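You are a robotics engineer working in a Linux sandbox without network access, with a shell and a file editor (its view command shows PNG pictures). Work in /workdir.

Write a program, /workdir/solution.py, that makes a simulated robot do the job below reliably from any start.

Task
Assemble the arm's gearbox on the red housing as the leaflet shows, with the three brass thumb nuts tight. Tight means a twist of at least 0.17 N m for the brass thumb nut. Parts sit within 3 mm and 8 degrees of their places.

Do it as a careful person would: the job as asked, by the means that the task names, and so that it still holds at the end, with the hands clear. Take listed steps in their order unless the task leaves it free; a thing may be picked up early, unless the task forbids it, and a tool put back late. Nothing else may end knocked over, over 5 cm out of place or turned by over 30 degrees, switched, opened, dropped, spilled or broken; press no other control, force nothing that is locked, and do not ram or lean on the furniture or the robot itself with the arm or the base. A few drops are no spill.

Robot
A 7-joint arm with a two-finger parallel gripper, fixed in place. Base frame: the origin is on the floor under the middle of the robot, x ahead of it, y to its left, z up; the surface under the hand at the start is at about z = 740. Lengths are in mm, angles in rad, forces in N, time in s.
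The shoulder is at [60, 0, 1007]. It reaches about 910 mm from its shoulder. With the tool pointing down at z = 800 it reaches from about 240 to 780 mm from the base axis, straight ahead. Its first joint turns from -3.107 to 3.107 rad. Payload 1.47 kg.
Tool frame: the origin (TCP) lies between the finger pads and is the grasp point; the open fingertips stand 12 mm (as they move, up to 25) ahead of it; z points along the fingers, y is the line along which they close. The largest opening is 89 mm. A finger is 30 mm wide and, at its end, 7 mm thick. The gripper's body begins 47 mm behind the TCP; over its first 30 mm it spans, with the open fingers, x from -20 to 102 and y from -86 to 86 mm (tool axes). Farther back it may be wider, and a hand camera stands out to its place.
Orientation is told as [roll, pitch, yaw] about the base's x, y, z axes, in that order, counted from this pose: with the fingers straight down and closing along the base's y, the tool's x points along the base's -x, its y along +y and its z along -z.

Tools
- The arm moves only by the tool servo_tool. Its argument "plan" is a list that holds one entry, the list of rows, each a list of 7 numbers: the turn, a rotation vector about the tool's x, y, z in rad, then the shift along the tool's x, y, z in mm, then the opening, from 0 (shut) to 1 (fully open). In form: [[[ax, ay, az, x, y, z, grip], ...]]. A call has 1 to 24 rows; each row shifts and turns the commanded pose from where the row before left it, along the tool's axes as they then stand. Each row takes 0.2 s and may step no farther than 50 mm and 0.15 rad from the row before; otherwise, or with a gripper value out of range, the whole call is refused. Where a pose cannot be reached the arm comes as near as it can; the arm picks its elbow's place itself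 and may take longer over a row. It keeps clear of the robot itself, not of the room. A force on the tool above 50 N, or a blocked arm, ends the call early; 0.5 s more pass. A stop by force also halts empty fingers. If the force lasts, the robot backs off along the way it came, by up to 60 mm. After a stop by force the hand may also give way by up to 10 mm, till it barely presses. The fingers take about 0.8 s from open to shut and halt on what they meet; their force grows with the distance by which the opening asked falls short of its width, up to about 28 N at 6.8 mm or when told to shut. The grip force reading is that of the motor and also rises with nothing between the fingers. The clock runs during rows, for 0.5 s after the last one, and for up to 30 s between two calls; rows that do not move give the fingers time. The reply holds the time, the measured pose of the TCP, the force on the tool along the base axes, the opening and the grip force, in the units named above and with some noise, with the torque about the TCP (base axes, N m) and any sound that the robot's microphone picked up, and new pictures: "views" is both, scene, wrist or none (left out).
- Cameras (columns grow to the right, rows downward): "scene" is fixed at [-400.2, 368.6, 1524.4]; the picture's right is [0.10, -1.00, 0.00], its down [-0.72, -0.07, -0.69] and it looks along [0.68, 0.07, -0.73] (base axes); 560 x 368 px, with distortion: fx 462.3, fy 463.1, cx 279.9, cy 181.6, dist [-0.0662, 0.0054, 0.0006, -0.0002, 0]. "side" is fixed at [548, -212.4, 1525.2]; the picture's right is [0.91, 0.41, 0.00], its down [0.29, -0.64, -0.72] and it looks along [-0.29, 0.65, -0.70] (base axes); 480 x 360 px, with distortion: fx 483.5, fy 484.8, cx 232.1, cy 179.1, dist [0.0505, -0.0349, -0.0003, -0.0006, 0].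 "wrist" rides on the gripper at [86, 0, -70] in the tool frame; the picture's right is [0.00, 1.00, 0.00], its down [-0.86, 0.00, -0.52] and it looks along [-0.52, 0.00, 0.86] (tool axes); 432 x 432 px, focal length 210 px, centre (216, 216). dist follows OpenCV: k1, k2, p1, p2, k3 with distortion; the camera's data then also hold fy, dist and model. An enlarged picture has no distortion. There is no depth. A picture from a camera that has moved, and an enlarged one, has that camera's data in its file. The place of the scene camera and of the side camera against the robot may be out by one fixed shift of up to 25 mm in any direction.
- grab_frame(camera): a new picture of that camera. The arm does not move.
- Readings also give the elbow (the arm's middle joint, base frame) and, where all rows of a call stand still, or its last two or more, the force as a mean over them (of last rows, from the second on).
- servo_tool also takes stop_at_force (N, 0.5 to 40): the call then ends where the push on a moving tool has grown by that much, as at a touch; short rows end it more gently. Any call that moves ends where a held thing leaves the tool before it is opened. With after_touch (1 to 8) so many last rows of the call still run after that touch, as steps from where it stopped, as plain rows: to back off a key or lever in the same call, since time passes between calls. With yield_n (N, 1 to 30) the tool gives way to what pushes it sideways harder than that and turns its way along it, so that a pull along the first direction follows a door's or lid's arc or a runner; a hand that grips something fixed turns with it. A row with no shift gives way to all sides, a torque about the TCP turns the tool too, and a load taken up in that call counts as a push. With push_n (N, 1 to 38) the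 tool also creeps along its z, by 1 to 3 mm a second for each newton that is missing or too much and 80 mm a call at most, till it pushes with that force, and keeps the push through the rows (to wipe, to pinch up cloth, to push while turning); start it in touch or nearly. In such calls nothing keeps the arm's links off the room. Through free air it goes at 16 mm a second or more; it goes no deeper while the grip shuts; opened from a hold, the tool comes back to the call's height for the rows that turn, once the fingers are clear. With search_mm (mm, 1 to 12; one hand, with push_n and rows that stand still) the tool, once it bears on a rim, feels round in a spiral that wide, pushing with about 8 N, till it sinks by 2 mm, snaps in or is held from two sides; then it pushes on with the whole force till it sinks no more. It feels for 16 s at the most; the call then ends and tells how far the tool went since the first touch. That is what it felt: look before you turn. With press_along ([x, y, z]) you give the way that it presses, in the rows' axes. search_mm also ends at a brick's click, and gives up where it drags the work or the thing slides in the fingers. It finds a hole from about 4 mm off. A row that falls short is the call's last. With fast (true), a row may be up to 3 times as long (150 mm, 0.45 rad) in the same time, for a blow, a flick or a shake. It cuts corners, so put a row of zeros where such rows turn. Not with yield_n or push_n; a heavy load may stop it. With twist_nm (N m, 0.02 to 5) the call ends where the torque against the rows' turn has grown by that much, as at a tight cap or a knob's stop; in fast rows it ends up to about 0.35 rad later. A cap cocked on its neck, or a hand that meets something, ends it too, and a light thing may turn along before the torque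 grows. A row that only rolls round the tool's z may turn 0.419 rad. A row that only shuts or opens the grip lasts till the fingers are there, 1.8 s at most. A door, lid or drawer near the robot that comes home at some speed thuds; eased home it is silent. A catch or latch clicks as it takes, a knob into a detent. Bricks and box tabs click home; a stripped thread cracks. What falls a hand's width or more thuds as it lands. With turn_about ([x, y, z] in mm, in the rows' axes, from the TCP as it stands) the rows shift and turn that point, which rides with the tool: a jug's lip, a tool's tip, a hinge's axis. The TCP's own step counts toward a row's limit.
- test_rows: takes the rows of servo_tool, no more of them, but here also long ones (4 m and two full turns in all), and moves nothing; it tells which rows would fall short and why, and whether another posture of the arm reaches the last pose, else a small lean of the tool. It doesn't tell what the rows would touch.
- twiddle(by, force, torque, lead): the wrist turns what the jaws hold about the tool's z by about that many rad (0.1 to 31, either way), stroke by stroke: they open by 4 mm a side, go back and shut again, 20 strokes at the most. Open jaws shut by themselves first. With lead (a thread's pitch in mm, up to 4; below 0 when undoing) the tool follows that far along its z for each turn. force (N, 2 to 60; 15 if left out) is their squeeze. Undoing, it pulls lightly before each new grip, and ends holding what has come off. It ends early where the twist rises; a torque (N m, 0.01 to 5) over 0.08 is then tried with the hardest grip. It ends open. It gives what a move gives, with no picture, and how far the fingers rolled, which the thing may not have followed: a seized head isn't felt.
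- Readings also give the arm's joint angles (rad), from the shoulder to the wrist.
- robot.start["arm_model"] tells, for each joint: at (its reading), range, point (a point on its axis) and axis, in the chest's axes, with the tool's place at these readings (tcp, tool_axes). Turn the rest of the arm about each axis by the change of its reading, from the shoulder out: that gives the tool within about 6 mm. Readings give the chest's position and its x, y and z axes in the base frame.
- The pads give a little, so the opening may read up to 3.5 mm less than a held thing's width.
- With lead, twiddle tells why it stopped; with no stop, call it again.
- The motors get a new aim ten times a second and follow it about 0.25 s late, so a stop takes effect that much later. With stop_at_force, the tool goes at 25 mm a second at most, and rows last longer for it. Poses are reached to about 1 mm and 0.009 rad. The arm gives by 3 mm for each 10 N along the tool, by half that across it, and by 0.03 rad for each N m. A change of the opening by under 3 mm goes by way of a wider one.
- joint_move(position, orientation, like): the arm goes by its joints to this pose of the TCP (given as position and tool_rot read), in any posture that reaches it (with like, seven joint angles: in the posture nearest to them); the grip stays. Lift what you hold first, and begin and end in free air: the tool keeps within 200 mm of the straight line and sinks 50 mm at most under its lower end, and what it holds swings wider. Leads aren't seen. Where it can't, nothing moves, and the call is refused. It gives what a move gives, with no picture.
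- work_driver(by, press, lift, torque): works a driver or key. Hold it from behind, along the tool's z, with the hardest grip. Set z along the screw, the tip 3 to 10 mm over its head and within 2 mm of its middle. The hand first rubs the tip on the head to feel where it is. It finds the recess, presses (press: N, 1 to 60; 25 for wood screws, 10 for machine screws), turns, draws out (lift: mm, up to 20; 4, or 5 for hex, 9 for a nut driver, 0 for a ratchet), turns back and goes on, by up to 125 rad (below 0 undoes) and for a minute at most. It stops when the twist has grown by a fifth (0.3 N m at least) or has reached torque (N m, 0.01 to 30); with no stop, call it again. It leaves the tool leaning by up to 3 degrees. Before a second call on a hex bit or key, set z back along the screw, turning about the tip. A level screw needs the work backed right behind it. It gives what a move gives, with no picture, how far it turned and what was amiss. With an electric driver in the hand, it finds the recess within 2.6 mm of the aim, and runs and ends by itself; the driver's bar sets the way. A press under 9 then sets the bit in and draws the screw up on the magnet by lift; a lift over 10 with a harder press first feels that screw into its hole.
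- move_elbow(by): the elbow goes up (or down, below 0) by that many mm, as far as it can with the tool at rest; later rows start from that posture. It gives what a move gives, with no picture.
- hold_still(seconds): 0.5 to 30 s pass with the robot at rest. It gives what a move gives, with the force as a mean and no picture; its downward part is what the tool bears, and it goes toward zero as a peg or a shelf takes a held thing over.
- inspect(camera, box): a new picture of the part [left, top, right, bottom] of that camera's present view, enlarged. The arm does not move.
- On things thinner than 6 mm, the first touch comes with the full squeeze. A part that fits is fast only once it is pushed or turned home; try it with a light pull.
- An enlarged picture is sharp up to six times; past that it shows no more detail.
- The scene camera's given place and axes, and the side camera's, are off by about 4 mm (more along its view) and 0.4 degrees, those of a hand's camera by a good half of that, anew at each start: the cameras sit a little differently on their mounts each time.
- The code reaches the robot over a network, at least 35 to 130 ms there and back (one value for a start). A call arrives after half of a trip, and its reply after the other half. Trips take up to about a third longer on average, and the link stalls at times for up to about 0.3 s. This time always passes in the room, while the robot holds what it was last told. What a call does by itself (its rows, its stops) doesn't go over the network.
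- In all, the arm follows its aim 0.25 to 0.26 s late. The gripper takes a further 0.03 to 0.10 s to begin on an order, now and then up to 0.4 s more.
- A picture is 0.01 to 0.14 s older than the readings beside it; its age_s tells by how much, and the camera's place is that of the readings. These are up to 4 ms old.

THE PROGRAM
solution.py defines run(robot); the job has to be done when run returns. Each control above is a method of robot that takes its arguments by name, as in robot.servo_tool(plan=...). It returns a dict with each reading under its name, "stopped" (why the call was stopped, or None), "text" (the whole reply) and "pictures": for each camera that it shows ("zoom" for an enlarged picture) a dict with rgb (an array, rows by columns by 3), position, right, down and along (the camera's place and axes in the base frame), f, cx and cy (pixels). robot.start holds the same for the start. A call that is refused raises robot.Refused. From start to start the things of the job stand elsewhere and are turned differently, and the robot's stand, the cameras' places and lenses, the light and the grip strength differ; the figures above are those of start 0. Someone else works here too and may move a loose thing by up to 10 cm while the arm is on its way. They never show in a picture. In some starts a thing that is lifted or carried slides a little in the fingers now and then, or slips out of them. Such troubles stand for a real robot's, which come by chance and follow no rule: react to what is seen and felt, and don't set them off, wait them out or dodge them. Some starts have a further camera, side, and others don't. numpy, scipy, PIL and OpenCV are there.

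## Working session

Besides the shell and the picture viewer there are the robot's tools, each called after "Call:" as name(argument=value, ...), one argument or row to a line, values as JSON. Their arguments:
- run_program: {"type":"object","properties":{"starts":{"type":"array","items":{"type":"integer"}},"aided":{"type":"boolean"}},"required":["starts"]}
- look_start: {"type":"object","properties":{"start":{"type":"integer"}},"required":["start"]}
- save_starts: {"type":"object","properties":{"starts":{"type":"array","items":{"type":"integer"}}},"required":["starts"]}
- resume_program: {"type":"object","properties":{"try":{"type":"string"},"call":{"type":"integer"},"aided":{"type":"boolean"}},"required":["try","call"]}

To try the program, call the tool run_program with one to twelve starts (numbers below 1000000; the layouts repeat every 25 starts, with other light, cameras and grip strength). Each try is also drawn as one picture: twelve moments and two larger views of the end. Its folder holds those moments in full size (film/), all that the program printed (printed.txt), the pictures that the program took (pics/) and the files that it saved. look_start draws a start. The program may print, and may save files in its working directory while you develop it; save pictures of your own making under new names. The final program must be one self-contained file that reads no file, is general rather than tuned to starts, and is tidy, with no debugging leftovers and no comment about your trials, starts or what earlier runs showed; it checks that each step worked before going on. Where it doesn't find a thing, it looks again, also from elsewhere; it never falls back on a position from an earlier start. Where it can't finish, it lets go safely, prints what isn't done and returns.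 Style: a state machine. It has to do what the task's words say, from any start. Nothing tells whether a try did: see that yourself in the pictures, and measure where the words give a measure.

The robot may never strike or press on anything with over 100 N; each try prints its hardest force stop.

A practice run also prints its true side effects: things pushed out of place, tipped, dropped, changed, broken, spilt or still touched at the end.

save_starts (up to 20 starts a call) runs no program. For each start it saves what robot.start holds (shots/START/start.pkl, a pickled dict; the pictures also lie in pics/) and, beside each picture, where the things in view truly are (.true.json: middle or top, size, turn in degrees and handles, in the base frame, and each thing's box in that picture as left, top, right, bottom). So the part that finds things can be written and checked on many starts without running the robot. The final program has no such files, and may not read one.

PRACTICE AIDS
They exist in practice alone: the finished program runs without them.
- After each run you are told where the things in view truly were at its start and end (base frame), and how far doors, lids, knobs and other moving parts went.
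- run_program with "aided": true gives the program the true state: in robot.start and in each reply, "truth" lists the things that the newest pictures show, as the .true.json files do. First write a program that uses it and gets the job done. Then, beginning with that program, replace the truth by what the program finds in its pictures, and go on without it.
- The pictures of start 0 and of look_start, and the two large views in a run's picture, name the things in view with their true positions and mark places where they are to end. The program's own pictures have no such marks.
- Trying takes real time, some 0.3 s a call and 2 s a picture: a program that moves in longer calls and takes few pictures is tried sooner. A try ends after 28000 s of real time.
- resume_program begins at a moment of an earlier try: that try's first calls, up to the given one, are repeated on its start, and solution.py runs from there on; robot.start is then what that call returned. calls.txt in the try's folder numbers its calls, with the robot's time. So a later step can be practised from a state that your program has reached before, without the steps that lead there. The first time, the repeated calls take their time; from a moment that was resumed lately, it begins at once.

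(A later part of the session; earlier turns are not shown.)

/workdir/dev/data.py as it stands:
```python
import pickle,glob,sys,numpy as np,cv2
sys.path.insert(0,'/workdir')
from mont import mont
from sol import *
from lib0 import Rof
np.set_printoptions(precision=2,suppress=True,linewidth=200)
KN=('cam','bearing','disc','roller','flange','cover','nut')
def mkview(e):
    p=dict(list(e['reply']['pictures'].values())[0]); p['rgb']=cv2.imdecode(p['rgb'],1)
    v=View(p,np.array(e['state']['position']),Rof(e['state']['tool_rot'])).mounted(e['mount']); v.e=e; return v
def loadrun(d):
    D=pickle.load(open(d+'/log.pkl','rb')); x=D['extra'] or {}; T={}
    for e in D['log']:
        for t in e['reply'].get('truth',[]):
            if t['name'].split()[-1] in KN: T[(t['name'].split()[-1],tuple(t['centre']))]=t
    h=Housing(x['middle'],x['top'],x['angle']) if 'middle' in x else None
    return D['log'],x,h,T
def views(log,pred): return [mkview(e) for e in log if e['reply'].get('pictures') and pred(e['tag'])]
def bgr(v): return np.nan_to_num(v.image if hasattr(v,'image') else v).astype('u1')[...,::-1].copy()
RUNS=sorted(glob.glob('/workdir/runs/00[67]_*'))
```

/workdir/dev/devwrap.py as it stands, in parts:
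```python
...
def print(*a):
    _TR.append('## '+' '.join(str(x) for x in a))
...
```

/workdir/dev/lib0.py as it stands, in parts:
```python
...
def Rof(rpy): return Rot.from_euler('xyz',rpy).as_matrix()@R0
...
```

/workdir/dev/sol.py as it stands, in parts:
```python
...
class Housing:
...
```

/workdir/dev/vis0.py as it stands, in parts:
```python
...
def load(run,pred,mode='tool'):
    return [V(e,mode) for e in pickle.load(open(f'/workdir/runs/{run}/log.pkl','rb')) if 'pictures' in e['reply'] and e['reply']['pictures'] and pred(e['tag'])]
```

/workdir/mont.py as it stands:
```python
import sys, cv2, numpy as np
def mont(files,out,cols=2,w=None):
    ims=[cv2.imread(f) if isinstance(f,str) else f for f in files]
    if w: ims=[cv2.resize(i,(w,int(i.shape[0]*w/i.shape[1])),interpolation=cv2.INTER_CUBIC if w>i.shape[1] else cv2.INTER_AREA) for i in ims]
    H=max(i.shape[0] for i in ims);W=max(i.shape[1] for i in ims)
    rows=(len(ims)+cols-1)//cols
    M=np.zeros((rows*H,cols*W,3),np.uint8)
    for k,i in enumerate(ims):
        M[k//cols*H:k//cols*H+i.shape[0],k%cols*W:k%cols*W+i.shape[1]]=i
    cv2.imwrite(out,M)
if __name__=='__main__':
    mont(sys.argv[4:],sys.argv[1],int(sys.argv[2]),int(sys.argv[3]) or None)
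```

Call:
run_program(
  starts=[27,28,31,32,33,34,35,36],
  aided=true,
)

```text
start 27: the program ran to its end; ended at 539 s after 323 calls; force stops 0; side effects: none; picture: runs/011_start27/film.png
truly, at the start (base frame, mm): brass cam middle [180.0, 380.0, 746.0], turned 99.0 degrees; ball bearing middle [40.0, 539.0, 746.0], turned 149.0 degrees; lobed disc middle [312.0, 364.0, 749.0], turned 123.0 degrees; roller middle [103.0, 643.0, 750.0], turned -66.0 degrees; roller middle [258.0, 420.0, 750.0], turned 139.0 degrees; roller middle [119.0, 561.0, 750.0], turned -103.0 degrees; roller middle [218.0, 681.0, 750.0], turned 42.0 degrees; roller middle [89.0, 745.0, 750.0], turned 74.0 degrees; roller middle [-34.0, 625.0, 750.0], turned -73.0 degrees; roller middle [136.0, 494.0, 750.0], turned -150.0 degrees; output flange middle [364.0, 203.0, 764.0], turned 110.0 degrees; spoked cover middle [517.0, 413.0, 748.0], turned 132.0 degrees; brass thumb nut middle [227.0, 455.0, 747.0], turned -165.0 degrees; brass thumb nut middle [450.0, 491.0, 747.0], turned -15.0 degrees; brass thumb nut middle [181.0, 770.0, 747.0], turned 105.0 degrees
truly, at the end (base frame, mm): brass cam middle [304.0, 513.0, 804.0], turned -47.0 degrees; ball bearing middle [304.0, 513.0, 804.0], turned 122.0 degrees; lobed disc middle [305.0, 513.0, 807.0], turned 136.0 degrees; roller middle [259.0, 530.0, 808.0], turned -155.0 degrees; roller middle [335.0, 482.0, 808.0], turned -180.0 degrees; roller middle [287.0, 558.0, 808.0], turned -111.0 degrees; roller middle [349.0, 520.0, 808.0], turned -3.0 degrees; roller middle [264.0, 490.0, 808.0], turned 42.0 degrees; roller middle [298.0, 469.0, 808.0], turned -25.0 degrees; roller middle [327.0,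 553.0, 808.0], turned 142.0 degrees; output flange middle [303.0, 515.0, 824.0], turned 136.0 degrees; spoked cover middle [305.0, 508.0, 829.0], turned -165.0 degrees; brass thumb nut middle [244.0, 531.0, 839.0], turned 49.0 degrees; brass thumb nut middle [346.0, 558.0, 839.0], turned 33.0 degrees; brass thumb nut middle [318.0, 456.0, 839.0], turned 83.0 degrees; leaflet middle [429.0, 744.0, 873.0], turned -43.0 degrees
truly, parts that move: teal mailer left inner wall turns from 90 (shut) to 0 (open) degrees: -0 at the start, -0 to -0 on the way, -0 at the end

start 28: the program ran to its end; ended at 537 s after 340 calls; force stops 0; side effects: none; picture: runs/011_start28/film.png
truly, at the start (base frame, mm): brass cam middle [140.0, 685.0, 746.0], turned 9.0 degrees; ball bearing middle [194.0, 344.0, 746.0], turned 117.0 degrees; lobed disc middle [347.0, 307.0, 749.0], turned -42.0 degrees; roller middle [271.0, 343.0, 750.0], turned -166.0 degrees; roller middle [257.0, 623.0, 750.0], turned -145.0 degrees; roller middle [202.0, 529.0, 750.0], turned 151.0 degrees; roller middle [425.0, 431.0, 750.0], turned 115.0 degrees; roller middle [107.0, 597.0, 750.0], turned -107.0 degrees; roller middle [369.0, 689.0, 750.0], turned -1.0 degrees; roller middle [122.0, 528.0, 750.0], turned 29.0 degrees; output flange middle [452.0, 141.0, 764.0], turned -134.0 degrees; spoked cover middle [519.0, 353.0, 748.0], turned 143.0 degrees; brass thumb nut middle [262.0, 686.0, 747.0], turned 117.0 degrees; brass thumb nut middle [23.0, 626.0, 747.0], turned 40.0 degrees; brass thumb nut middle [173.0, 786.0, 747.0], turned -46.0 degrees; teal mailer left inner wall middle [548.0, 143.0, 741.0], turned to -0.0 degrees (shut 90.0, open 0.0)
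truly, at the end (base frame, mm): brass cam middle [340.0, 478.0, 804.0], turned -45.0 degrees; ball bearing middle [340.0, 478.0, 804.0], turned 108.0 degrees; lobed disc middle [340.0, 478.0, 807.0], turned 14.0 degrees; roller middle [384.0, 484.0, 808.0], turned 163.0 degrees; roller middle [362.0, 518.0, 808.0], turned 155.0 degrees; roller middle [323.0, 523.0, 808.0], turned 133.0 degrees; roller middle [371.0, 447.0, 808.0], turned 72.0 degrees; roller middle [299.0, 455.0, 808.0], turned -132.0 degrees; roller middle [333.0, 434.0, 808.0], turned 57.0 degrees; roller middle [295.0, 495.0, 808.0], turned -56.0 degrees; output flange middle [338.0, 480.0, 824.0], turned -105.0 degrees; spoked cover middle [341.0, 472.0, 829.0], turned -165.0 degrees; brass thumb nut middle [381.0, 523.0, 839.0], turned 102.0 degrees; brass thumb nut middle [279.0, 495.0, 839.0], turned 11.0 degrees; brass thumb nut middle [354.0, 420.0, 839.0], turned -71.0 degrees; leaflet middle [576.0, 708.0, 873.0], turned -52.0 degrees
truly, parts that move: teal mailer left inner wall turns from 90 (shut) to 0 (open) degrees: -0 at the start, -0 to -0 on the way, -0 at the end

start 31: the program ran to its end; ended at 492 s after 305 calls; force stops 0; side effects: none; picture: runs/011_start31/film.png
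truly, at the start (base frame, mm): brass cam middle [520.0, 522.0, 746.0], turned -114.0 degrees; ball bearing middle [472.0, 350.0, 746.0], turned 104.0 degrees; lobed disc middle [499.0, 66.0, 749.0], turned -26.0 degrees; roller middle [366.0, 281.0, 750.0], turned 119.0 degrees; roller middle [324.0, 323.0, 750.0], turned 114.0 degrees; roller middle [563.0, 258.0, 750.0], turned 105.0 degrees; roller middle [331.0, 364.0, 750.0], turned 180.0 degrees; roller middle [381.0, 195.0, 750.0], turned 34.0 degrees; roller middle [393.0, 238.0, 750.0], turned 16.0 degrees; roller middle [396.0, 504.0, 750.0], turned 95.0 degrees; output flange middle [320.0, -74.0, 764.0], turned -16.0 degrees; spoked cover middle [555.0, -126.0, 748.0], turned 78.0 degrees; brass thumb nut middle [389.0, 451.0, 747.0], turned 38.0 degrees; brass thumb nut middle [306.0, 513.0, 747.0], turned -87.0 degrees; brass thumb nut middle [573.0, 390.0, 747.0], turned -141.0 degrees
truly, at the end (base frame, mm): brass cam middle [478.0, 197.0, 804.0], turned -89.0 degrees; ball bearing middle [478.0, 197.0, 804.0], turned 89.0 degrees; lobed disc middle [479.0, 197.0, 807.0], turned 29.0 degrees; roller middle [498.0, 242.0, 808.0], turned 132.0 degrees; roller middle [458.0, 242.0, 808.0], turned 18.0 degrees; roller middle [514.0, 172.0, 808.0], turned 58.0 degrees; roller middle [433.0, 210.0, 808.0], turned 145.0 degrees; roller middle [478.0, 154.0, 808.0], turned 91.0 degrees; roller middle [523.0, 211.0, 808.0], turned 2.0 degrees; roller middle [442.0, 172.0, 808.0], turned 136.0 degrees; output flange middle [478.0, 200.0, 824.0], turned 29.0 degrees; spoked cover middle [474.0, 193.0, 829.0], turned 150.0 degrees; brass thumb nut middle [447.0, 253.0, 839.0], turned 10.0 degrees;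 brass thumb nut middle [447.0, 147.0, 839.0], turned -135.0 degrees; brass thumb nut middle [539.0, 200.0, 839.0], turned -155.0 degrees; leaflet middle [761.0, 251.0, 873.0], turned -90.0 degrees
truly, parts that move: teal mailer left inner wall turns from 90 (shut) to 0 (open) degrees: -0 at the start, -0 to -0 on the way, -0 at the end; teal mailer left lid wing turns from 90 (shut) to 0 (open) degrees: 0 at the start, 0 to 0 on the way, 0 at the end

start 32: the program ran to its end; ended at 570 s after 359 calls; force stops 0; side effects: none; picture: runs/011_start32/film.png
truly, at the start (base frame, mm): brass cam middle [340.0, 333.0, 746.0], turned 154.0 degrees; ball bearing middle [396.0, 574.0, 746.0], turned -17.0 degrees; lobed disc middle [262.0, 543.0, 749.0], turned -172.0 degrees; roller middle [285.0, 303.0, 750.0], turned -106.0 degrees; roller middle [462.0, 383.0, 750.0], turned -164.0 degrees; roller middle [304.0, 233.0, 750.0], turned -72.0 degrees; roller middle [194.0, 725.0, 750.0], turned -46.0 degrees; roller middle [280.0, 413.0, 750.0], turned 37.0 degrees; roller middle [136.0, 496.0, 750.0], turned 60.0 degrees; roller middle [98.0, 577.0, 750.0], turned 159.0 degrees; output flange middle [422.0, 235.0, 764.0], turned 153.0 degrees; spoked cover middle [585.0, 337.0, 748.0], turned 127.0 degrees; brass thumb nut middle [408.0, 394.0, 747.0], turned -29.0 degrees; brass thumb nut middle [255.0, 740.0, 747.0], turned 178.0 degrees; brass thumb nut middle [166.0, 570.0, 747.0], turned 68.0 degrees; teal mailer left inner wall middle [548.0, 143.0, 741.0], turned to -0.0 degrees (shut 90.0, open 0.0)
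truly, at the end (base frame, mm): brass cam middle [340.0, 478.0, 804.0], turned -45.0 degrees; ball bearing middle [340.0, 478.0, 804.0], turned -18.0 degrees; lobed disc middle [340.0, 477.0, 807.0], turned 136.0 degrees; roller middle [323.0, 523.0, 808.0], turned -85.0 degrees; roller middle [384.0, 484.0, 808.0], turned -176.0 degrees; roller middle [299.0, 455.0, 808.0], turned -52.0 degrees; roller middle [333.0, 434.0, 808.0], turned -8.0 degrees; roller middle [370.0, 447.0, 808.0], turned 104.0 degrees; roller middle [362.0, 518.0, 808.0], turned -7.0 degrees; roller middle [294.0, 495.0, 808.0], turned 72.0 degrees; output flange middle [338.0, 479.0, 824.0], turned -165.0 degrees; spoked cover middle [340.0, 472.0, 829.0], turned -165.0 degrees; brass thumb nut middle [381.0, 523.0, 839.0], turned 37.0 degrees; brass thumb nut middle [354.0, 420.0, 839.0], turned 162.0 degrees; brass thumb nut middle [279.0, 495.0, 839.0], turned 45.0 degrees; leaflet middle [538.0, 747.0, 873.0], turned -52.0 degrees
truly, parts that move: teal mailer left inner wall turns from 90 (shut) to 0 (open) degrees: -0 at the start, -0 to -0 on the way, -0 at the end; teal mailer left lid wing turns from 90 (shut) to 0 (open) degrees: 0 at the start, 0 to 0 on the way, 0 at the end

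start 33: the program ran to its end; ended at 531 s after 345 calls; force stops 0; side effects: none; picture: runs/011_start33/film.png
truly, at the start (base frame, mm): brass cam middle [587.0, 100.0, 746.0], turned -62.0 degrees; ball bearing middle [464.0, 320.0, 746.0], turned 5.0 degrees; lobed disc middle [320.0, 32.0, 749.0], turned -54.0 degrees; roller middle [374.0, 232.0, 750.0], turned 90.0 degrees; roller middle [400.0, 156.0, 750.0], turned 54.0 degrees; roller middle [438.0, 383.0, 750.0], turned -68.0 degrees; roller middle [607.0, 61.0, 750.0], turned -101.0 degrees; roller middle [589.0, 154.0, 750.0], turned -6.0 degrees; roller middle [558.0, 293.0, 750.0], turned -110.0 degrees; roller middle [321.0, 199.0, 750.0], turned 154.0 degrees; output flange middle [311.0, -208.0, 764.0], turned 146.0 degrees; spoked cover middle [486.0, -174.0, 748.0], turned 170.0 degrees; brass thumb nut middle [353.0, 132.0, 747.0], turned -154.0 degrees; brass thumb nut middle [556.0, 438.0, 747.0], turned -176.0 degrees; brass thumb nut middle [473.0, 246.0, 747.0], turned -101.0 degrees; folded club t-shirt middle [338.0, 613.0, 771.0], turned -89.0 degrees
truly, at the end (base frame, mm): brass cam middle [478.0, 97.0, 804.0], turned -89.0 degrees; ball bearing middle [479.0, 97.0, 804.0], turned -19.0 degrees; lobed disc middle [479.0, 97.0, 807.0], turned -31.0 degrees; roller middle [498.0, 142.0, 808.0], turned 75.0 degrees; roller middle [478.0, 54.0, 808.0], turned 149.0 degrees; roller middle [442.0, 72.0, 808.0], turned -40.0 degrees; roller middle [514.0, 71.0, 808.0], turned -122.0 degrees; roller middle [523.0, 110.0, 808.0], turned 129.0 degrees; roller middle [433.0, 110.0, 808.0], turned -125.0 degrees; roller middle [458.0, 142.0, 808.0], turned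 71.0 degrees; output flange middle [478.0, 100.0, 824.0], turned 150.0 degrees; spoked cover middle [474.0, 93.0, 829.0], turned 150.0 degrees; brass thumb nut middle [447.0, 153.0, 839.0], turned -71.0 degrees; brass thumb nut middle [447.0, 47.0, 839.0], turned 155.0 degrees; brass thumb nut middle [539.0, 100.0, 839.0], turned -119.0 degrees; leaflet middle [800.0, 60.0, 873.0], turned -89.0 degrees
truly, parts that move: teal mailer left inner wall turns from 90 (shut) to 0 (open) degrees: -0 at the start, -0 to -0 on the way, -0 at the end
slip grip cover up 56 dist 267.0
slip carry cover up 56 dist 147.0

start 34: the program ran to its end; ended at 531 s after 343 calls; force stops 0; side effects: none; picture: runs/011_start34/film.png
truly, at the start (base frame, mm): brass cam middle [297.0, 501.0, 746.0], turned -157.0 degrees; ball bearing middle [231.0, 690.0, 746.0], turned 157.0 degrees; lobed disc middle [468.0, 292.0, 749.0], turned 146.0 degrees; roller middle [142.0, 479.0, 750.0], turned -123.0 degrees; roller middle [233.0, 535.0, 750.0], turned -150.0 degrees; roller middle [485.0, 603.0, 750.0], turned -158.0 degrees; roller middle [398.0, 341.0, 750.0], turned -46.0 degrees; roller middle [324.0, 423.0, 750.0], turned -179.0 degrees; roller middle [88.0, 561.0, 750.0], turned -170.0 degrees; roller middle [344.0, 325.0, 750.0], turned -12.0 degrees; output flange middle [508.0, 167.0, 764.0], turned 41.0 degrees; spoked cover middle [547.0, 427.0, 748.0], turned -110.0 degrees; brass thumb nut middle [395.0, 652.0, 747.0], turned -72.0 degrees; brass thumb nut middle [313.0, 788.0, 747.0], turned -98.0 degrees; brass thumb nut middle [415.0, 596.0, 747.0], turned 80.0 degrees; teal mailer left inner wall middle [619.0, 143.0, 741.0], turned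 to -0.0 degrees (shut 90.0, open 0.0)
truly, at the end (base frame, mm): brass cam middle [411.0, 477.0, 804.0], turned -50.0 degrees; ball bearing middle [411.0, 478.0, 804.0], turned 135.0 degrees; lobed disc middle [411.0, 478.0, 807.0], turned 74.0 degrees; roller middle [370.0, 455.0, 808.0], turned -147.0 degrees; roller middle [394.0, 523.0, 808.0], turned -142.0 degrees; roller middle [454.0, 485.0, 808.0], turned -159.0 degrees; roller middle [441.0, 447.0, 808.0], turned -153.0 degrees; roller middle [433.0, 519.0, 808.0], turned 152.0 degrees; roller middle [403.0, 433.0, 808.0], turned -131.0 degrees; roller middle [365.0, 495.0, 808.0], turned -46.0 degrees; output flange middle [409.0, 480.0, 824.0], turned 74.0 degrees; spoked cover middle [415.0, 486.0, 829.0], turned -45.0 degrees; brass thumb nut middle [350.0, 495.0, 839.0], turned -75.0 degrees; brass thumb nut middle [375.0, 479.0, 833.0], turned -139.0 degrees; brass thumb nut middle [452.0, 523.0, 839.0], turned 76.0 degrees; leaflet middle [584.0, 754.0, 873.0], turned -52.0 degrees
truly, parts that move: teal mailer left inner wall turns from 90 (shut) to 0 (open) degrees: -0 at the start, -0 to -0 on the way, -0 at the end
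slip carry nut up 136 dist 50.0
FAIL look_for_lost nut GiveUp('lost')
lost [([375.0, 479.0, 833.0], 180, 34)]

start 35: the program ran to its end; ended at 522 s after 328 calls; force stops 0; side effects: none; picture: runs/011_start35/film.png
truly, at the start (base frame, mm): brass cam middle [265.0, 201.0, 746.0], turned -57.0 degrees; ball bearing middle [584.0, 136.0, 746.0], turned 57.0 degrees; lobed disc middle [405.0, 240.0, 749.0], turned -168.0 degrees; roller middle [525.0, 306.0, 750.0], turned 59.0 degrees; roller middle [319.0, 287.0, 750.0], turned 122.0 degrees; roller middle [577.0, 376.0, 750.0], turned -7.0 degrees; roller middle [448.0, 484.0, 750.0], turned 106.0 degrees; roller middle [595.0, 329.0, 750.0], turned -145.0 degrees; roller middle [463.0, 322.0, 750.0], turned -77.0 degrees; roller middle [348.0, 108.0, 750.0], turned -35.0 degrees; output flange middle [420.0, -30.0, 764.0], turned 3.0 degrees; spoked cover middle [543.0, -176.0, 748.0], turned 35.0 degrees; brass thumb nut middle [365.0, 422.0, 747.0], turned -138.0 degrees; brass thumb nut middle [291.0, 371.0, 747.0], turned -77.0 degrees; brass thumb nut middle [340.0, 348.0, 747.0], turned 35.0 degrees; leaflet middle [774.0, 163.0, 873.0], turned -98.0 degrees
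truly, at the end (base frame, mm): brass cam middle [478.0, 147.0, 804.0], turned -90.0 degrees; ball bearing middle [478.0, 148.0, 804.0], turned 68.0 degrees; lobed disc middle [477.0, 148.0, 807.0], turned -85.0 degrees; roller middle [514.0, 121.0, 808.0], turned 14.0 degrees; roller middle [458.0, 192.0, 808.0], turned 29.0 degrees; roller middle [433.0, 160.0, 808.0], turned -37.0 degrees; roller middle [442.0, 121.0, 808.0], turned 129.0 degrees; roller middle [498.0, 192.0, 808.0], turned -144.0 degrees; roller middle [523.0, 161.0, 808.0], turned -148.0 degrees; roller middle [478.0, 104.0, 808.0], turned 16.0 degrees; output flange middle [478.0, 151.0, 824.0], turned 36.0 degrees; spoked cover middle [474.0, 157.0, 829.0], turned 30.0 degrees; brass thumb nut middle [447.0, 97.0, 839.0], turned 170.0 degrees; brass thumb nut middle [447.0, 203.0, 839.0], turned -107.0 degrees; brass thumb nut middle [539.0, 150.0, 839.0], turned 40.0 degrees; leaflet middle [774.0, 163.0, 873.0], turned -98.0 degrees
truly, parts that move: teal mailer left inner wall turns from 90 (shut) to 0 (open) degrees: -0 at the start, -0 to -0 on the way, -0 at the end; teal mailer left lid wing turns from 90 (shut) to 0 (open) degrees: 0 at the start, 0 to 0 on the way, 0 at the end
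slip grip cam up 52 dist 221.0
slip look_for_lost cam up 53 dist 221.0

start 36: the program ran to its end; ended at 522 s after 312 calls; force stops 0; side effects: none; picture: runs/011_start36/film.png
truly, at the start (base frame, mm): brass cam middle [496.0, 190.0, 746.0], turned 97.0 degrees; ball bearing middle [542.0, 107.0, 746.0], turned -87.0 degrees; lobed disc middle [309.0, -79.0, 749.0], turned -77.0 degrees; roller middle [464.0, 135.0, 750.0], turned 100.0 degrees; roller middle [321.0, 147.0, 750.0], turned 30.0 degrees; roller middle [539.0, 151.0, 750.0], turned -69.0 degrees; roller middle [368.0, 128.0, 750.0], turned -44.0 degrees; roller middle [307.0, 235.0, 750.0], turned -146.0 degrees; roller middle [230.0, 255.0, 750.0], turned 13.0 degrees; roller middle [488.0, 272.0, 750.0], turned 78.0 degrees; output flange middle [289.0, -269.0, 764.0], turned -30.0 degrees; spoked cover middle [473.0, -126.0, 748.0], turned -110.0 degrees; brass thumb nut middle [450.0, 181.0, 747.0], turned -41.0 degrees; brass thumb nut middle [351.0, 18.0, 747.0], turned -46.0 degrees; brass thumb nut middle [574.0, 248.0, 747.0], turned -54.0 degrees; leaflet middle [749.0, 84.0, 873.0], turned -88.0 degrees
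truly, at the end (base frame, mm): brass cam middle [428.0, 47.0, 804.0], turned -90.0 degrees; ball bearing middle [428.0, 47.0, 804.0], turned -138.0 degrees; lobed disc middle [428.0, 47.0, 807.0], turned -89.0 degrees; roller middle [428.0, 4.0, 808.0], turned 102.0 degrees; roller middle [448.0, 91.0, 808.0], turned 43.0 degrees; roller middle [473.0, 60.0, 808.0], turned -118.0 degrees; roller middle [464.0, 22.0, 808.0], turned -179.0 degrees; roller middle [408.0, 91.0, 808.0], turned 121.0 degrees; roller middle [392.0, 21.0, 808.0], turned 58.0 degrees; roller middle [383.0, 60.0, 808.0], turned 56.0 degrees; output flange middle [428.0, 50.0, 824.0], turned 31.0 degrees; spoked cover middle [436.0, 50.0, 829.0], turned -90.0 degrees; brass thumb nut middle [489.0, 50.0, 839.0], turned -60.0 degrees; brass thumb nut middle [397.0, 103.0, 839.0], turned 50.0 degrees; brass thumb nut middle [398.0, -3.0, 839.0], turned -112.0 degrees; leaflet middle [749.0, 84.0, 873.0], turned -88.0 degrees
truly, parts that move: teal mailer left inner wall turns from 90 (shut) to 0 (open) degrees: -0 at the start, -0 to -0 on the way, -0 at the end
```

```bash
cd /workdir/dev
for r in /workdir/runs/011_*; do echo $r; grep "^## search\|^## [a-z]*: " $r/trace.txt | cut -c1-90; done; grep -h "^## held" /workdir/runs/011_*/trace.txt | tr -d '[]' | awk '{if ($3>1||$3<-1.2||$4>1||$4<-1||$7<0.55) print}' | head -30
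```

```text
/workdir/runs/011_start27
## search {} -0.2 [-5.  -8.  15.4]
/workdir/runs/011_start28
## search {} 6.2 [-2.2 -1.8  3.7]
## search {'search_mm': 4} -1.4 [-1.   0.1 -0.2]
/workdir/runs/011_start31
## search {} 1.3 [-4.2 -3.3  5.7]
## search {} 10.1 [-1.6 -2.   7.9]
## search {'search_mm': 4} -0.3 [-0.3 -0.5  1.3]
## search {} 20.0 [-7.4 -1.8 16.2]
## search {'search_mm': 4} -0.4 [-1.1 -0.2  1.1]
/workdir/runs/011_start32
## search {} 5.1 [-2.8 -3.1  1.2]
## search {'search_mm': 4} -0.9 [ 0.1 -0.3  0.2]
## search {} 11.3 [-0.7  1.6  2.9]
## search {'search_mm': 4} -0.4 [-0.9 -0.4  0.8]
## search {} -0.3 [-2.8 -6.5 13.2]
## search {} 19.8 [-3.5 -7.6 15.8]
## search {'search_mm': 4} -0.1 [-0.6  0.   1. ]
## search {} 4.1 [-3.2  0.3  4.5]
## search {'search_mm': 4} -0.1 [-1.8  0.8  1.3]
## search {} 11.4 [-0.5 -1.1  0.1]
## search {'search_mm': 4} -0.3 [0.  0.7 0.7]
## search {} 28.6 [-5.3 -5.  14.1]
## search {'search_mm': 4} 21.9 [ 0.1 -0.2  0.4]
/workdir/runs/011_start33
## cam: it is not where it was
## search {} -0.5 [-3.7 -1.6  9.1]
## cover: it slipped out of the fingers
## cover: it slipped out of the fingers
/workdir/runs/011_start34
## nut: it slipped out of the fingers
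/workdir/runs/011_start35
## cam: it slipped out of the fingers
## cam: it slipped out of the fingers
## search {} 22.0 [-1.1 -1.8 12.9]
## search {'search_mm': 4} -2.5 [-0.6 -0.1  1.2]
## search {} 21.3 [-2.6 -2.1 13. ]
## search {'search_mm': 4} -0.8 [0.8 0.4 0.9]
## roller: it is not where it was
## search {} -0.5 [-8.6 -2.5 18.2]
/workdir/runs/011_start36
## held -1.13 -0.03  0.   0.0 0.54 16.0
## held -1.21 -0.76 -0.   -0.0 0.47 15.5
## held  0.77 -0.63  0.   0.0 0.46 15.7
## held  0.05  0.52 -0.   -0.0 0.39 15.8
## held -0.95 -0.07  0.   -0.0 0.13 15.7
## held  0.63 -0.13 -0.   0.0 0.5 16.0
## held  1.03  0.95 -0.   -0.0 0.54 15.5
## held -1.24  0.14 -0.   0.0 0.91 30.0
```

```bash
cd /workdir/dev && cat > v7.py <<'E'
from data import *
log,x,h,T=loadrun(sys.argv[1])
vs=views(log,lambda t:t.startswith('fallen'))
ims=[cv2.resize(bgr(v),(400,400)) for v in vs]
cv2.imwrite('/tmp/a.png',np.hstack(ims))
E
python3 v7.py /workdir/runs/011_start34
```

```text
(no output)
```

View /tmp/a.png

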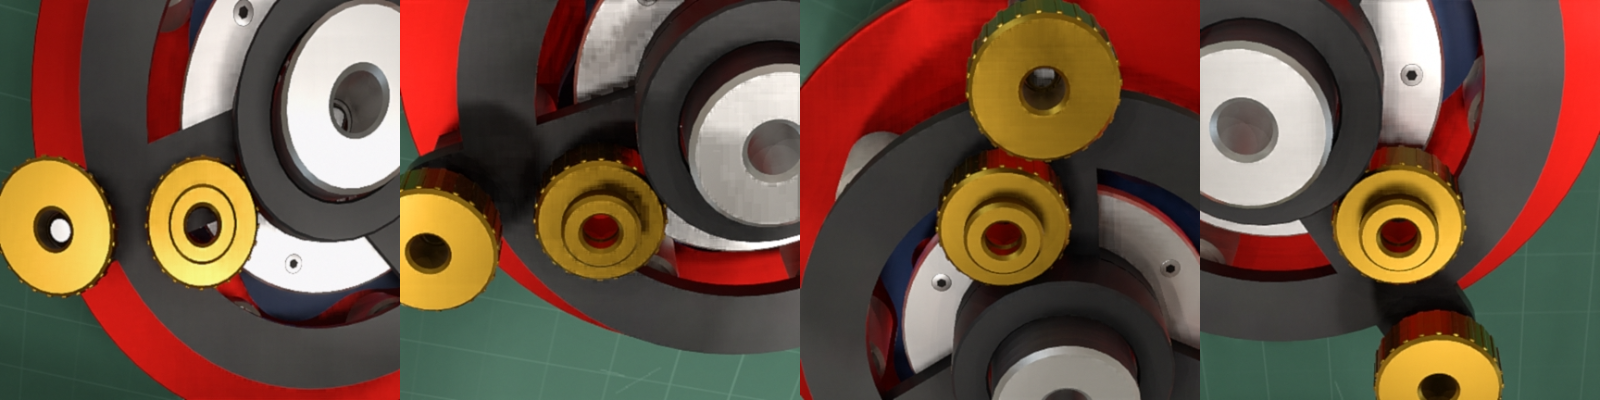

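```bash
cd /workdir/dev && cat > t6.py <<'E'
from data import *
for d in sorted(glob.glob('/workdir/runs/011_*')):
    D=pickle.load(open(d+'/log.pkl','rb')); log=D['log']; x=D['extra']; h=Housing(x['middle'],x['top'],x['angle'])
    L=open(d+'/trace.txt').read().split('\n'); out=[]; out0=[]; hl=[]
    for i,l in enumerate(L):
        if l.startswith('## insert roller'):
            n=int(L[i-1].split()[0]); e=log[n-1]
            err=np.array([float(v) for v in l.split('[')[-1].strip(']').split()])
            goal=np.array(e['reply']['position'][:2])-err
            j=n
            while log[j]['tag'].startswith('insert'): j+=1
            f=log[j-1]['reply']; R=Rof(f['tool_rot'])[:2,:2]
            out.append((np.array(f['position'][:2])-goal)@R); out0.append(np.r_[err@R,j>n])
            hl.append([float(v) for v in [k for k in L[:i] if k.startswith('## held')][-1].split('[')[1].split(']')[0].split()[:2]])
    out=np.array(out); out0=np.array(out0)
    print(d[-7:],'top',round(h.top,2),'seated-goal',out.mean(0),out.std(0),'held',np.mean(hl,0),np.std(hl,0),'stuck',out0[out0[:,2]>0,:2].round(1).tolist())
E
python3 t6.py
```

```text
start27 top 797.53 seated-goal [0.16 0.26] [0.37 0.22] held [-0.7   0.03] [0.07 0.04] stuck [[0.5, 0.5]]
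start28 top 797.91 seated-goal [0.03 0.02] [0.29 0.3 ] held [-0.46 -0.15] [0.35 0.05] stuck [[0.6, -0.5]]
start31 top 798.02 seated-goal [-0.05 -0.17] [0.19 0.56] held [-0.67 -0.23] [0.24 0.05] stuck [[0.2, -0.1], [1.1, -0.6], [0.1, 0.9]]
start32 top 797.24 seated-goal [-0.39  0.14] [0.48 0.57] held [-0.35 -0.12] [0.31 0.03] stuck [[0.4, 0.1], [0.2, 0.0], [0.2, -0.3], [0.4, 0.0], [-0.1, 0.4]]
start33 top 797.84 seated-goal [-0.2   0.17] [0.33 0.24] held [-0.38 -0.16] [0.16 0.06] stuck [[0.8, -0.3]]
start34 top 797.83 seated-goal [ 0.11 -0.12] [0.34 0.19] held [-0.56 -0.17] [0.15 0.04] stuck []
start35 top 797.58 seated-goal [0.1 0.1] [0.31 0.37] held [-0.26  0.01] [0.15 0.04] stuck [[2.6, -0.8], [-0.0, 0.1]]
start36 top 797.28 seated-goal [-0.12 -0.02] [0.25 0.31] held [-0.41  0.01] [0.24 0.06] stuck []
```

```bash
cd /workdir/dev
grep -h -A4 "==== release nut\|==== tighten nut" /workdir/runs/011_start2*/trace.txt | grep "## seated"; grep -h "twidd" /workdir/runs/009_start2[56]/trace.txt | cut -c1-330 | head -14; cat kin.py | head -40
```

```text
## seated [ 0.09 -0.27  0.  ] -0.0 0.48
## seated [ 0.05 -0.83 -0.  ] -0.0 0.33
## seated [-0.33  0.41  0.  ] -0.0 0.54
## seated [ 0.39  0.77 -0.  ] 0.0 0.45
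## seated [-0.46 -1.03  0.01] 0.0 0.51
## seated [-0.46  1.05  0.  ] 0.0 0.43
275 499.9 twidd  {'by': 31, 'force': 20, 'torque': 0.25, 'lead': 1.0} p[310.5, 522.2, 857.9] r[0.009, -0.005, 0.936] F[0.8, 0.6, -0.3] T[0.03, 0.0, -0.01] w35.4/0.1 j3=-0.658 j7=3.063 mean force: [0.05, -0.17, 0.23] | fingers rolled: 19.024 | strokes: 7
## twiddle 30.8 None 19.024
276 568.5 twidd  {'by': 31, 'force': 20, 'torque': 0.25, 'lead': 1.0} p[309.8, 522.0, 854.5] r[0.009, -0.007, 0.912] F[-0.2, -0.7, 0.2] T[-0.01, -0.03, -0.01] w34.2/0.1 j3=-0.714 j7=3.06 mean force: [0.06, -0.2, 0.09] | fingers rolled: 18.85 | strokes: 7
## twiddle 27.4 None 18.85
277 588.7 twidd  {'by': 31, 'force': 20, 'torque': 0.25, 'lead': 1.0} p[309.7, 522.0, 854.5] r[-0.003, 0.003, -2.646] F[-0.8, -0.2, 0.1] T[0.0, 0.0, -0.01] w34.2/0.1 j3=-0.152 j7=0.571 mean force: [-0.05, 0.06, -0.04] | fingers rolled: 0.192 | strokes: 2 | stopped: the twist at the wrist rose to the torque asked for
## twiddle 27.4 the twist at the wrist rose to the torque asked for 0.192
295 672.0 twidd  {'by': 31, 'force': 20, 'torque': 0.25, 'lead': 1.0} p[208.3, 494.8, 858.1] r[0.0, 0.016, 1.621] F[0.0, 0.0, -0.1] T[0.0, 0.0, 0.0] w34.3/0.1 j3=0.079 j7=2.827 mean force: [0.05, -0.24, 0.05] | fingers rolled: 18.5 | strokes: 7
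## twiddle 30.5 None 18.5
296 740.6 twidd  {'by': 31, 'force': 20, 'torque': 0.25, 'lead': 1.0} p[208.7, 495.1, 854.4] r[0.014, 0.019, 1.62] F[0.3, -0.3, 0.2] T[0.01, 0.0, 0.0] w34.3/0.1 j3=0.145 j7=2.834 mean force: [-0.01, -0.14, -0.11] | fingers rolled: 18.85 | strokes: 7
## twiddle 26.8 None 18.85
297 762.4 twidd  {'by': 31, 'force': 20, 'torque': 0.25, 'lead': 1.0} p[208.6, 495.1, 854.2] r[-0.009, -0.014, -1.508] F[-0.4, -0.3, -1.0] T[0.02, 0.0, -0.03] w34.3/0.0 j3=0.597 j7=-0.176 mean force: [-0.17, 0.0, -0.29] | fingers rolled: 0.785 | strokes: 2 | stopped: the twist at the wrist rose to the torque asked for
## twiddle 26.6 the twist at the wrist rose to the torque asked for 0.785
import numpy as np,pickle
from scipy.spatial.transform import Rotation as Rot
s=pickle.load(open('/workdir/shots/0/start.pkl','rb')); M=s['arm_model']
def fk(q):
    R=np.eye(3);t=np.zeros(3)
    for a,p,ax,qq in zip(M['at'],M['point'],M['axis'],q):
        ax=np.array(ax);Q=Rot.from_rotvec(ax/np.linalg.norm(ax)*(qq-a)).as_matrix(); p=np.array(p)
        t=t+R@(p-Q@p); R=R@Q
    return R@M['tcp']+t+[0,0,1007],R@np.array(M['tool_axes']).T
if __name__=='__main__':
    from scipy.optimize import least_squares
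    print(fk([0]*7))
    for z in (767,800,850,885,930,1000):
      out=[]
      for tilt in (0,.1,.2,.3,.45,.6):
        best=0
        for r in range(600,950,5):
            def f(x):
                p,R=fk([0,x[0],0,x[1],0,x[2],0]); return [p[0]-60-r,p[2]-z,300*(R[0,2]-np.sin(tilt))]
            s_=least_squares(f,[.9,1.0,1.0]); 
            if s_.cost>.1: break
            best=r
        out.append(best)
      print(z,out)
```

```bash
cd /workdir/dev && cat > v8.py <<'E'
from data import *
log,x,h,T=loadrun('/workdir/runs/011_start34')
ims=[]
for tag in ('grip flange','grip bearing','grip disc','grip cam'):
    vs=views(log,lambda t:t==tag); ims.append(cv2.resize(bgr(vs[0]),(400,400)))
print(vs[0].image.shape)
row=[]
for tag in ('carry flange','grip roller','grip nut'):
    vs=views(log,lambda t:t==tag); row.append(cv2.resize(bgr(vs[0]),(400,400)))
p=pickle.load(open('/workdir/shots/0/start.pkl','rb'))['pictures']['side']['rgb']
vs=views(log,lambda t:t.startswith('survey')); row.append(cv2.resize(bgr(vs[1]),(400,400)))
cv2.imwrite('/tmp/a.png',np.vstack([np.hstack(ims),np.hstack(row)]))
E
python3 v8.py; grep -h "## above" /workdir/runs/011_*/trace.txt | paste - - | cut -c1-100
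```

```text
(432, 432, 3)
## above [-0.6   0.18  0.  ] -1.0 0.91	## above [-0.28  0.09  0.  ] 0.3 0.98
## above [-0.15  0.27  0.  ] 2.2 0.78	## above [0.29 1.09 0.  ] -0.1 0.98
## above [ 0.29 -0.15  0.  ] 2.3 0.87	## above [ 0.74 -0.3   0.  ] -0.1 1.0
## above [-0.39 -0.31  0.  ] 7.3 0.76	## above [-0.41  0.64  0.  ] -0.1 0.98
## above [0.21 0.14 0.  ] 0.6 0.9	## above [ 0.45 -1.24  0.  ] -0.1 0.99
## above [-0.   -0.31  0.  ] -2.0 0.83	## above [0.7  1.26 0.  ] -1.2 0.98
## above [-0.04  0.12  0.  ] 1.5 0.71	## above [-0.53  0.53  0.  ] 4.3 1.0
## above [-0.23  0.57  0.  ] 1.6 0.8	## above [ 0.48 -0.9   0.  ] 0.4 0.98
```

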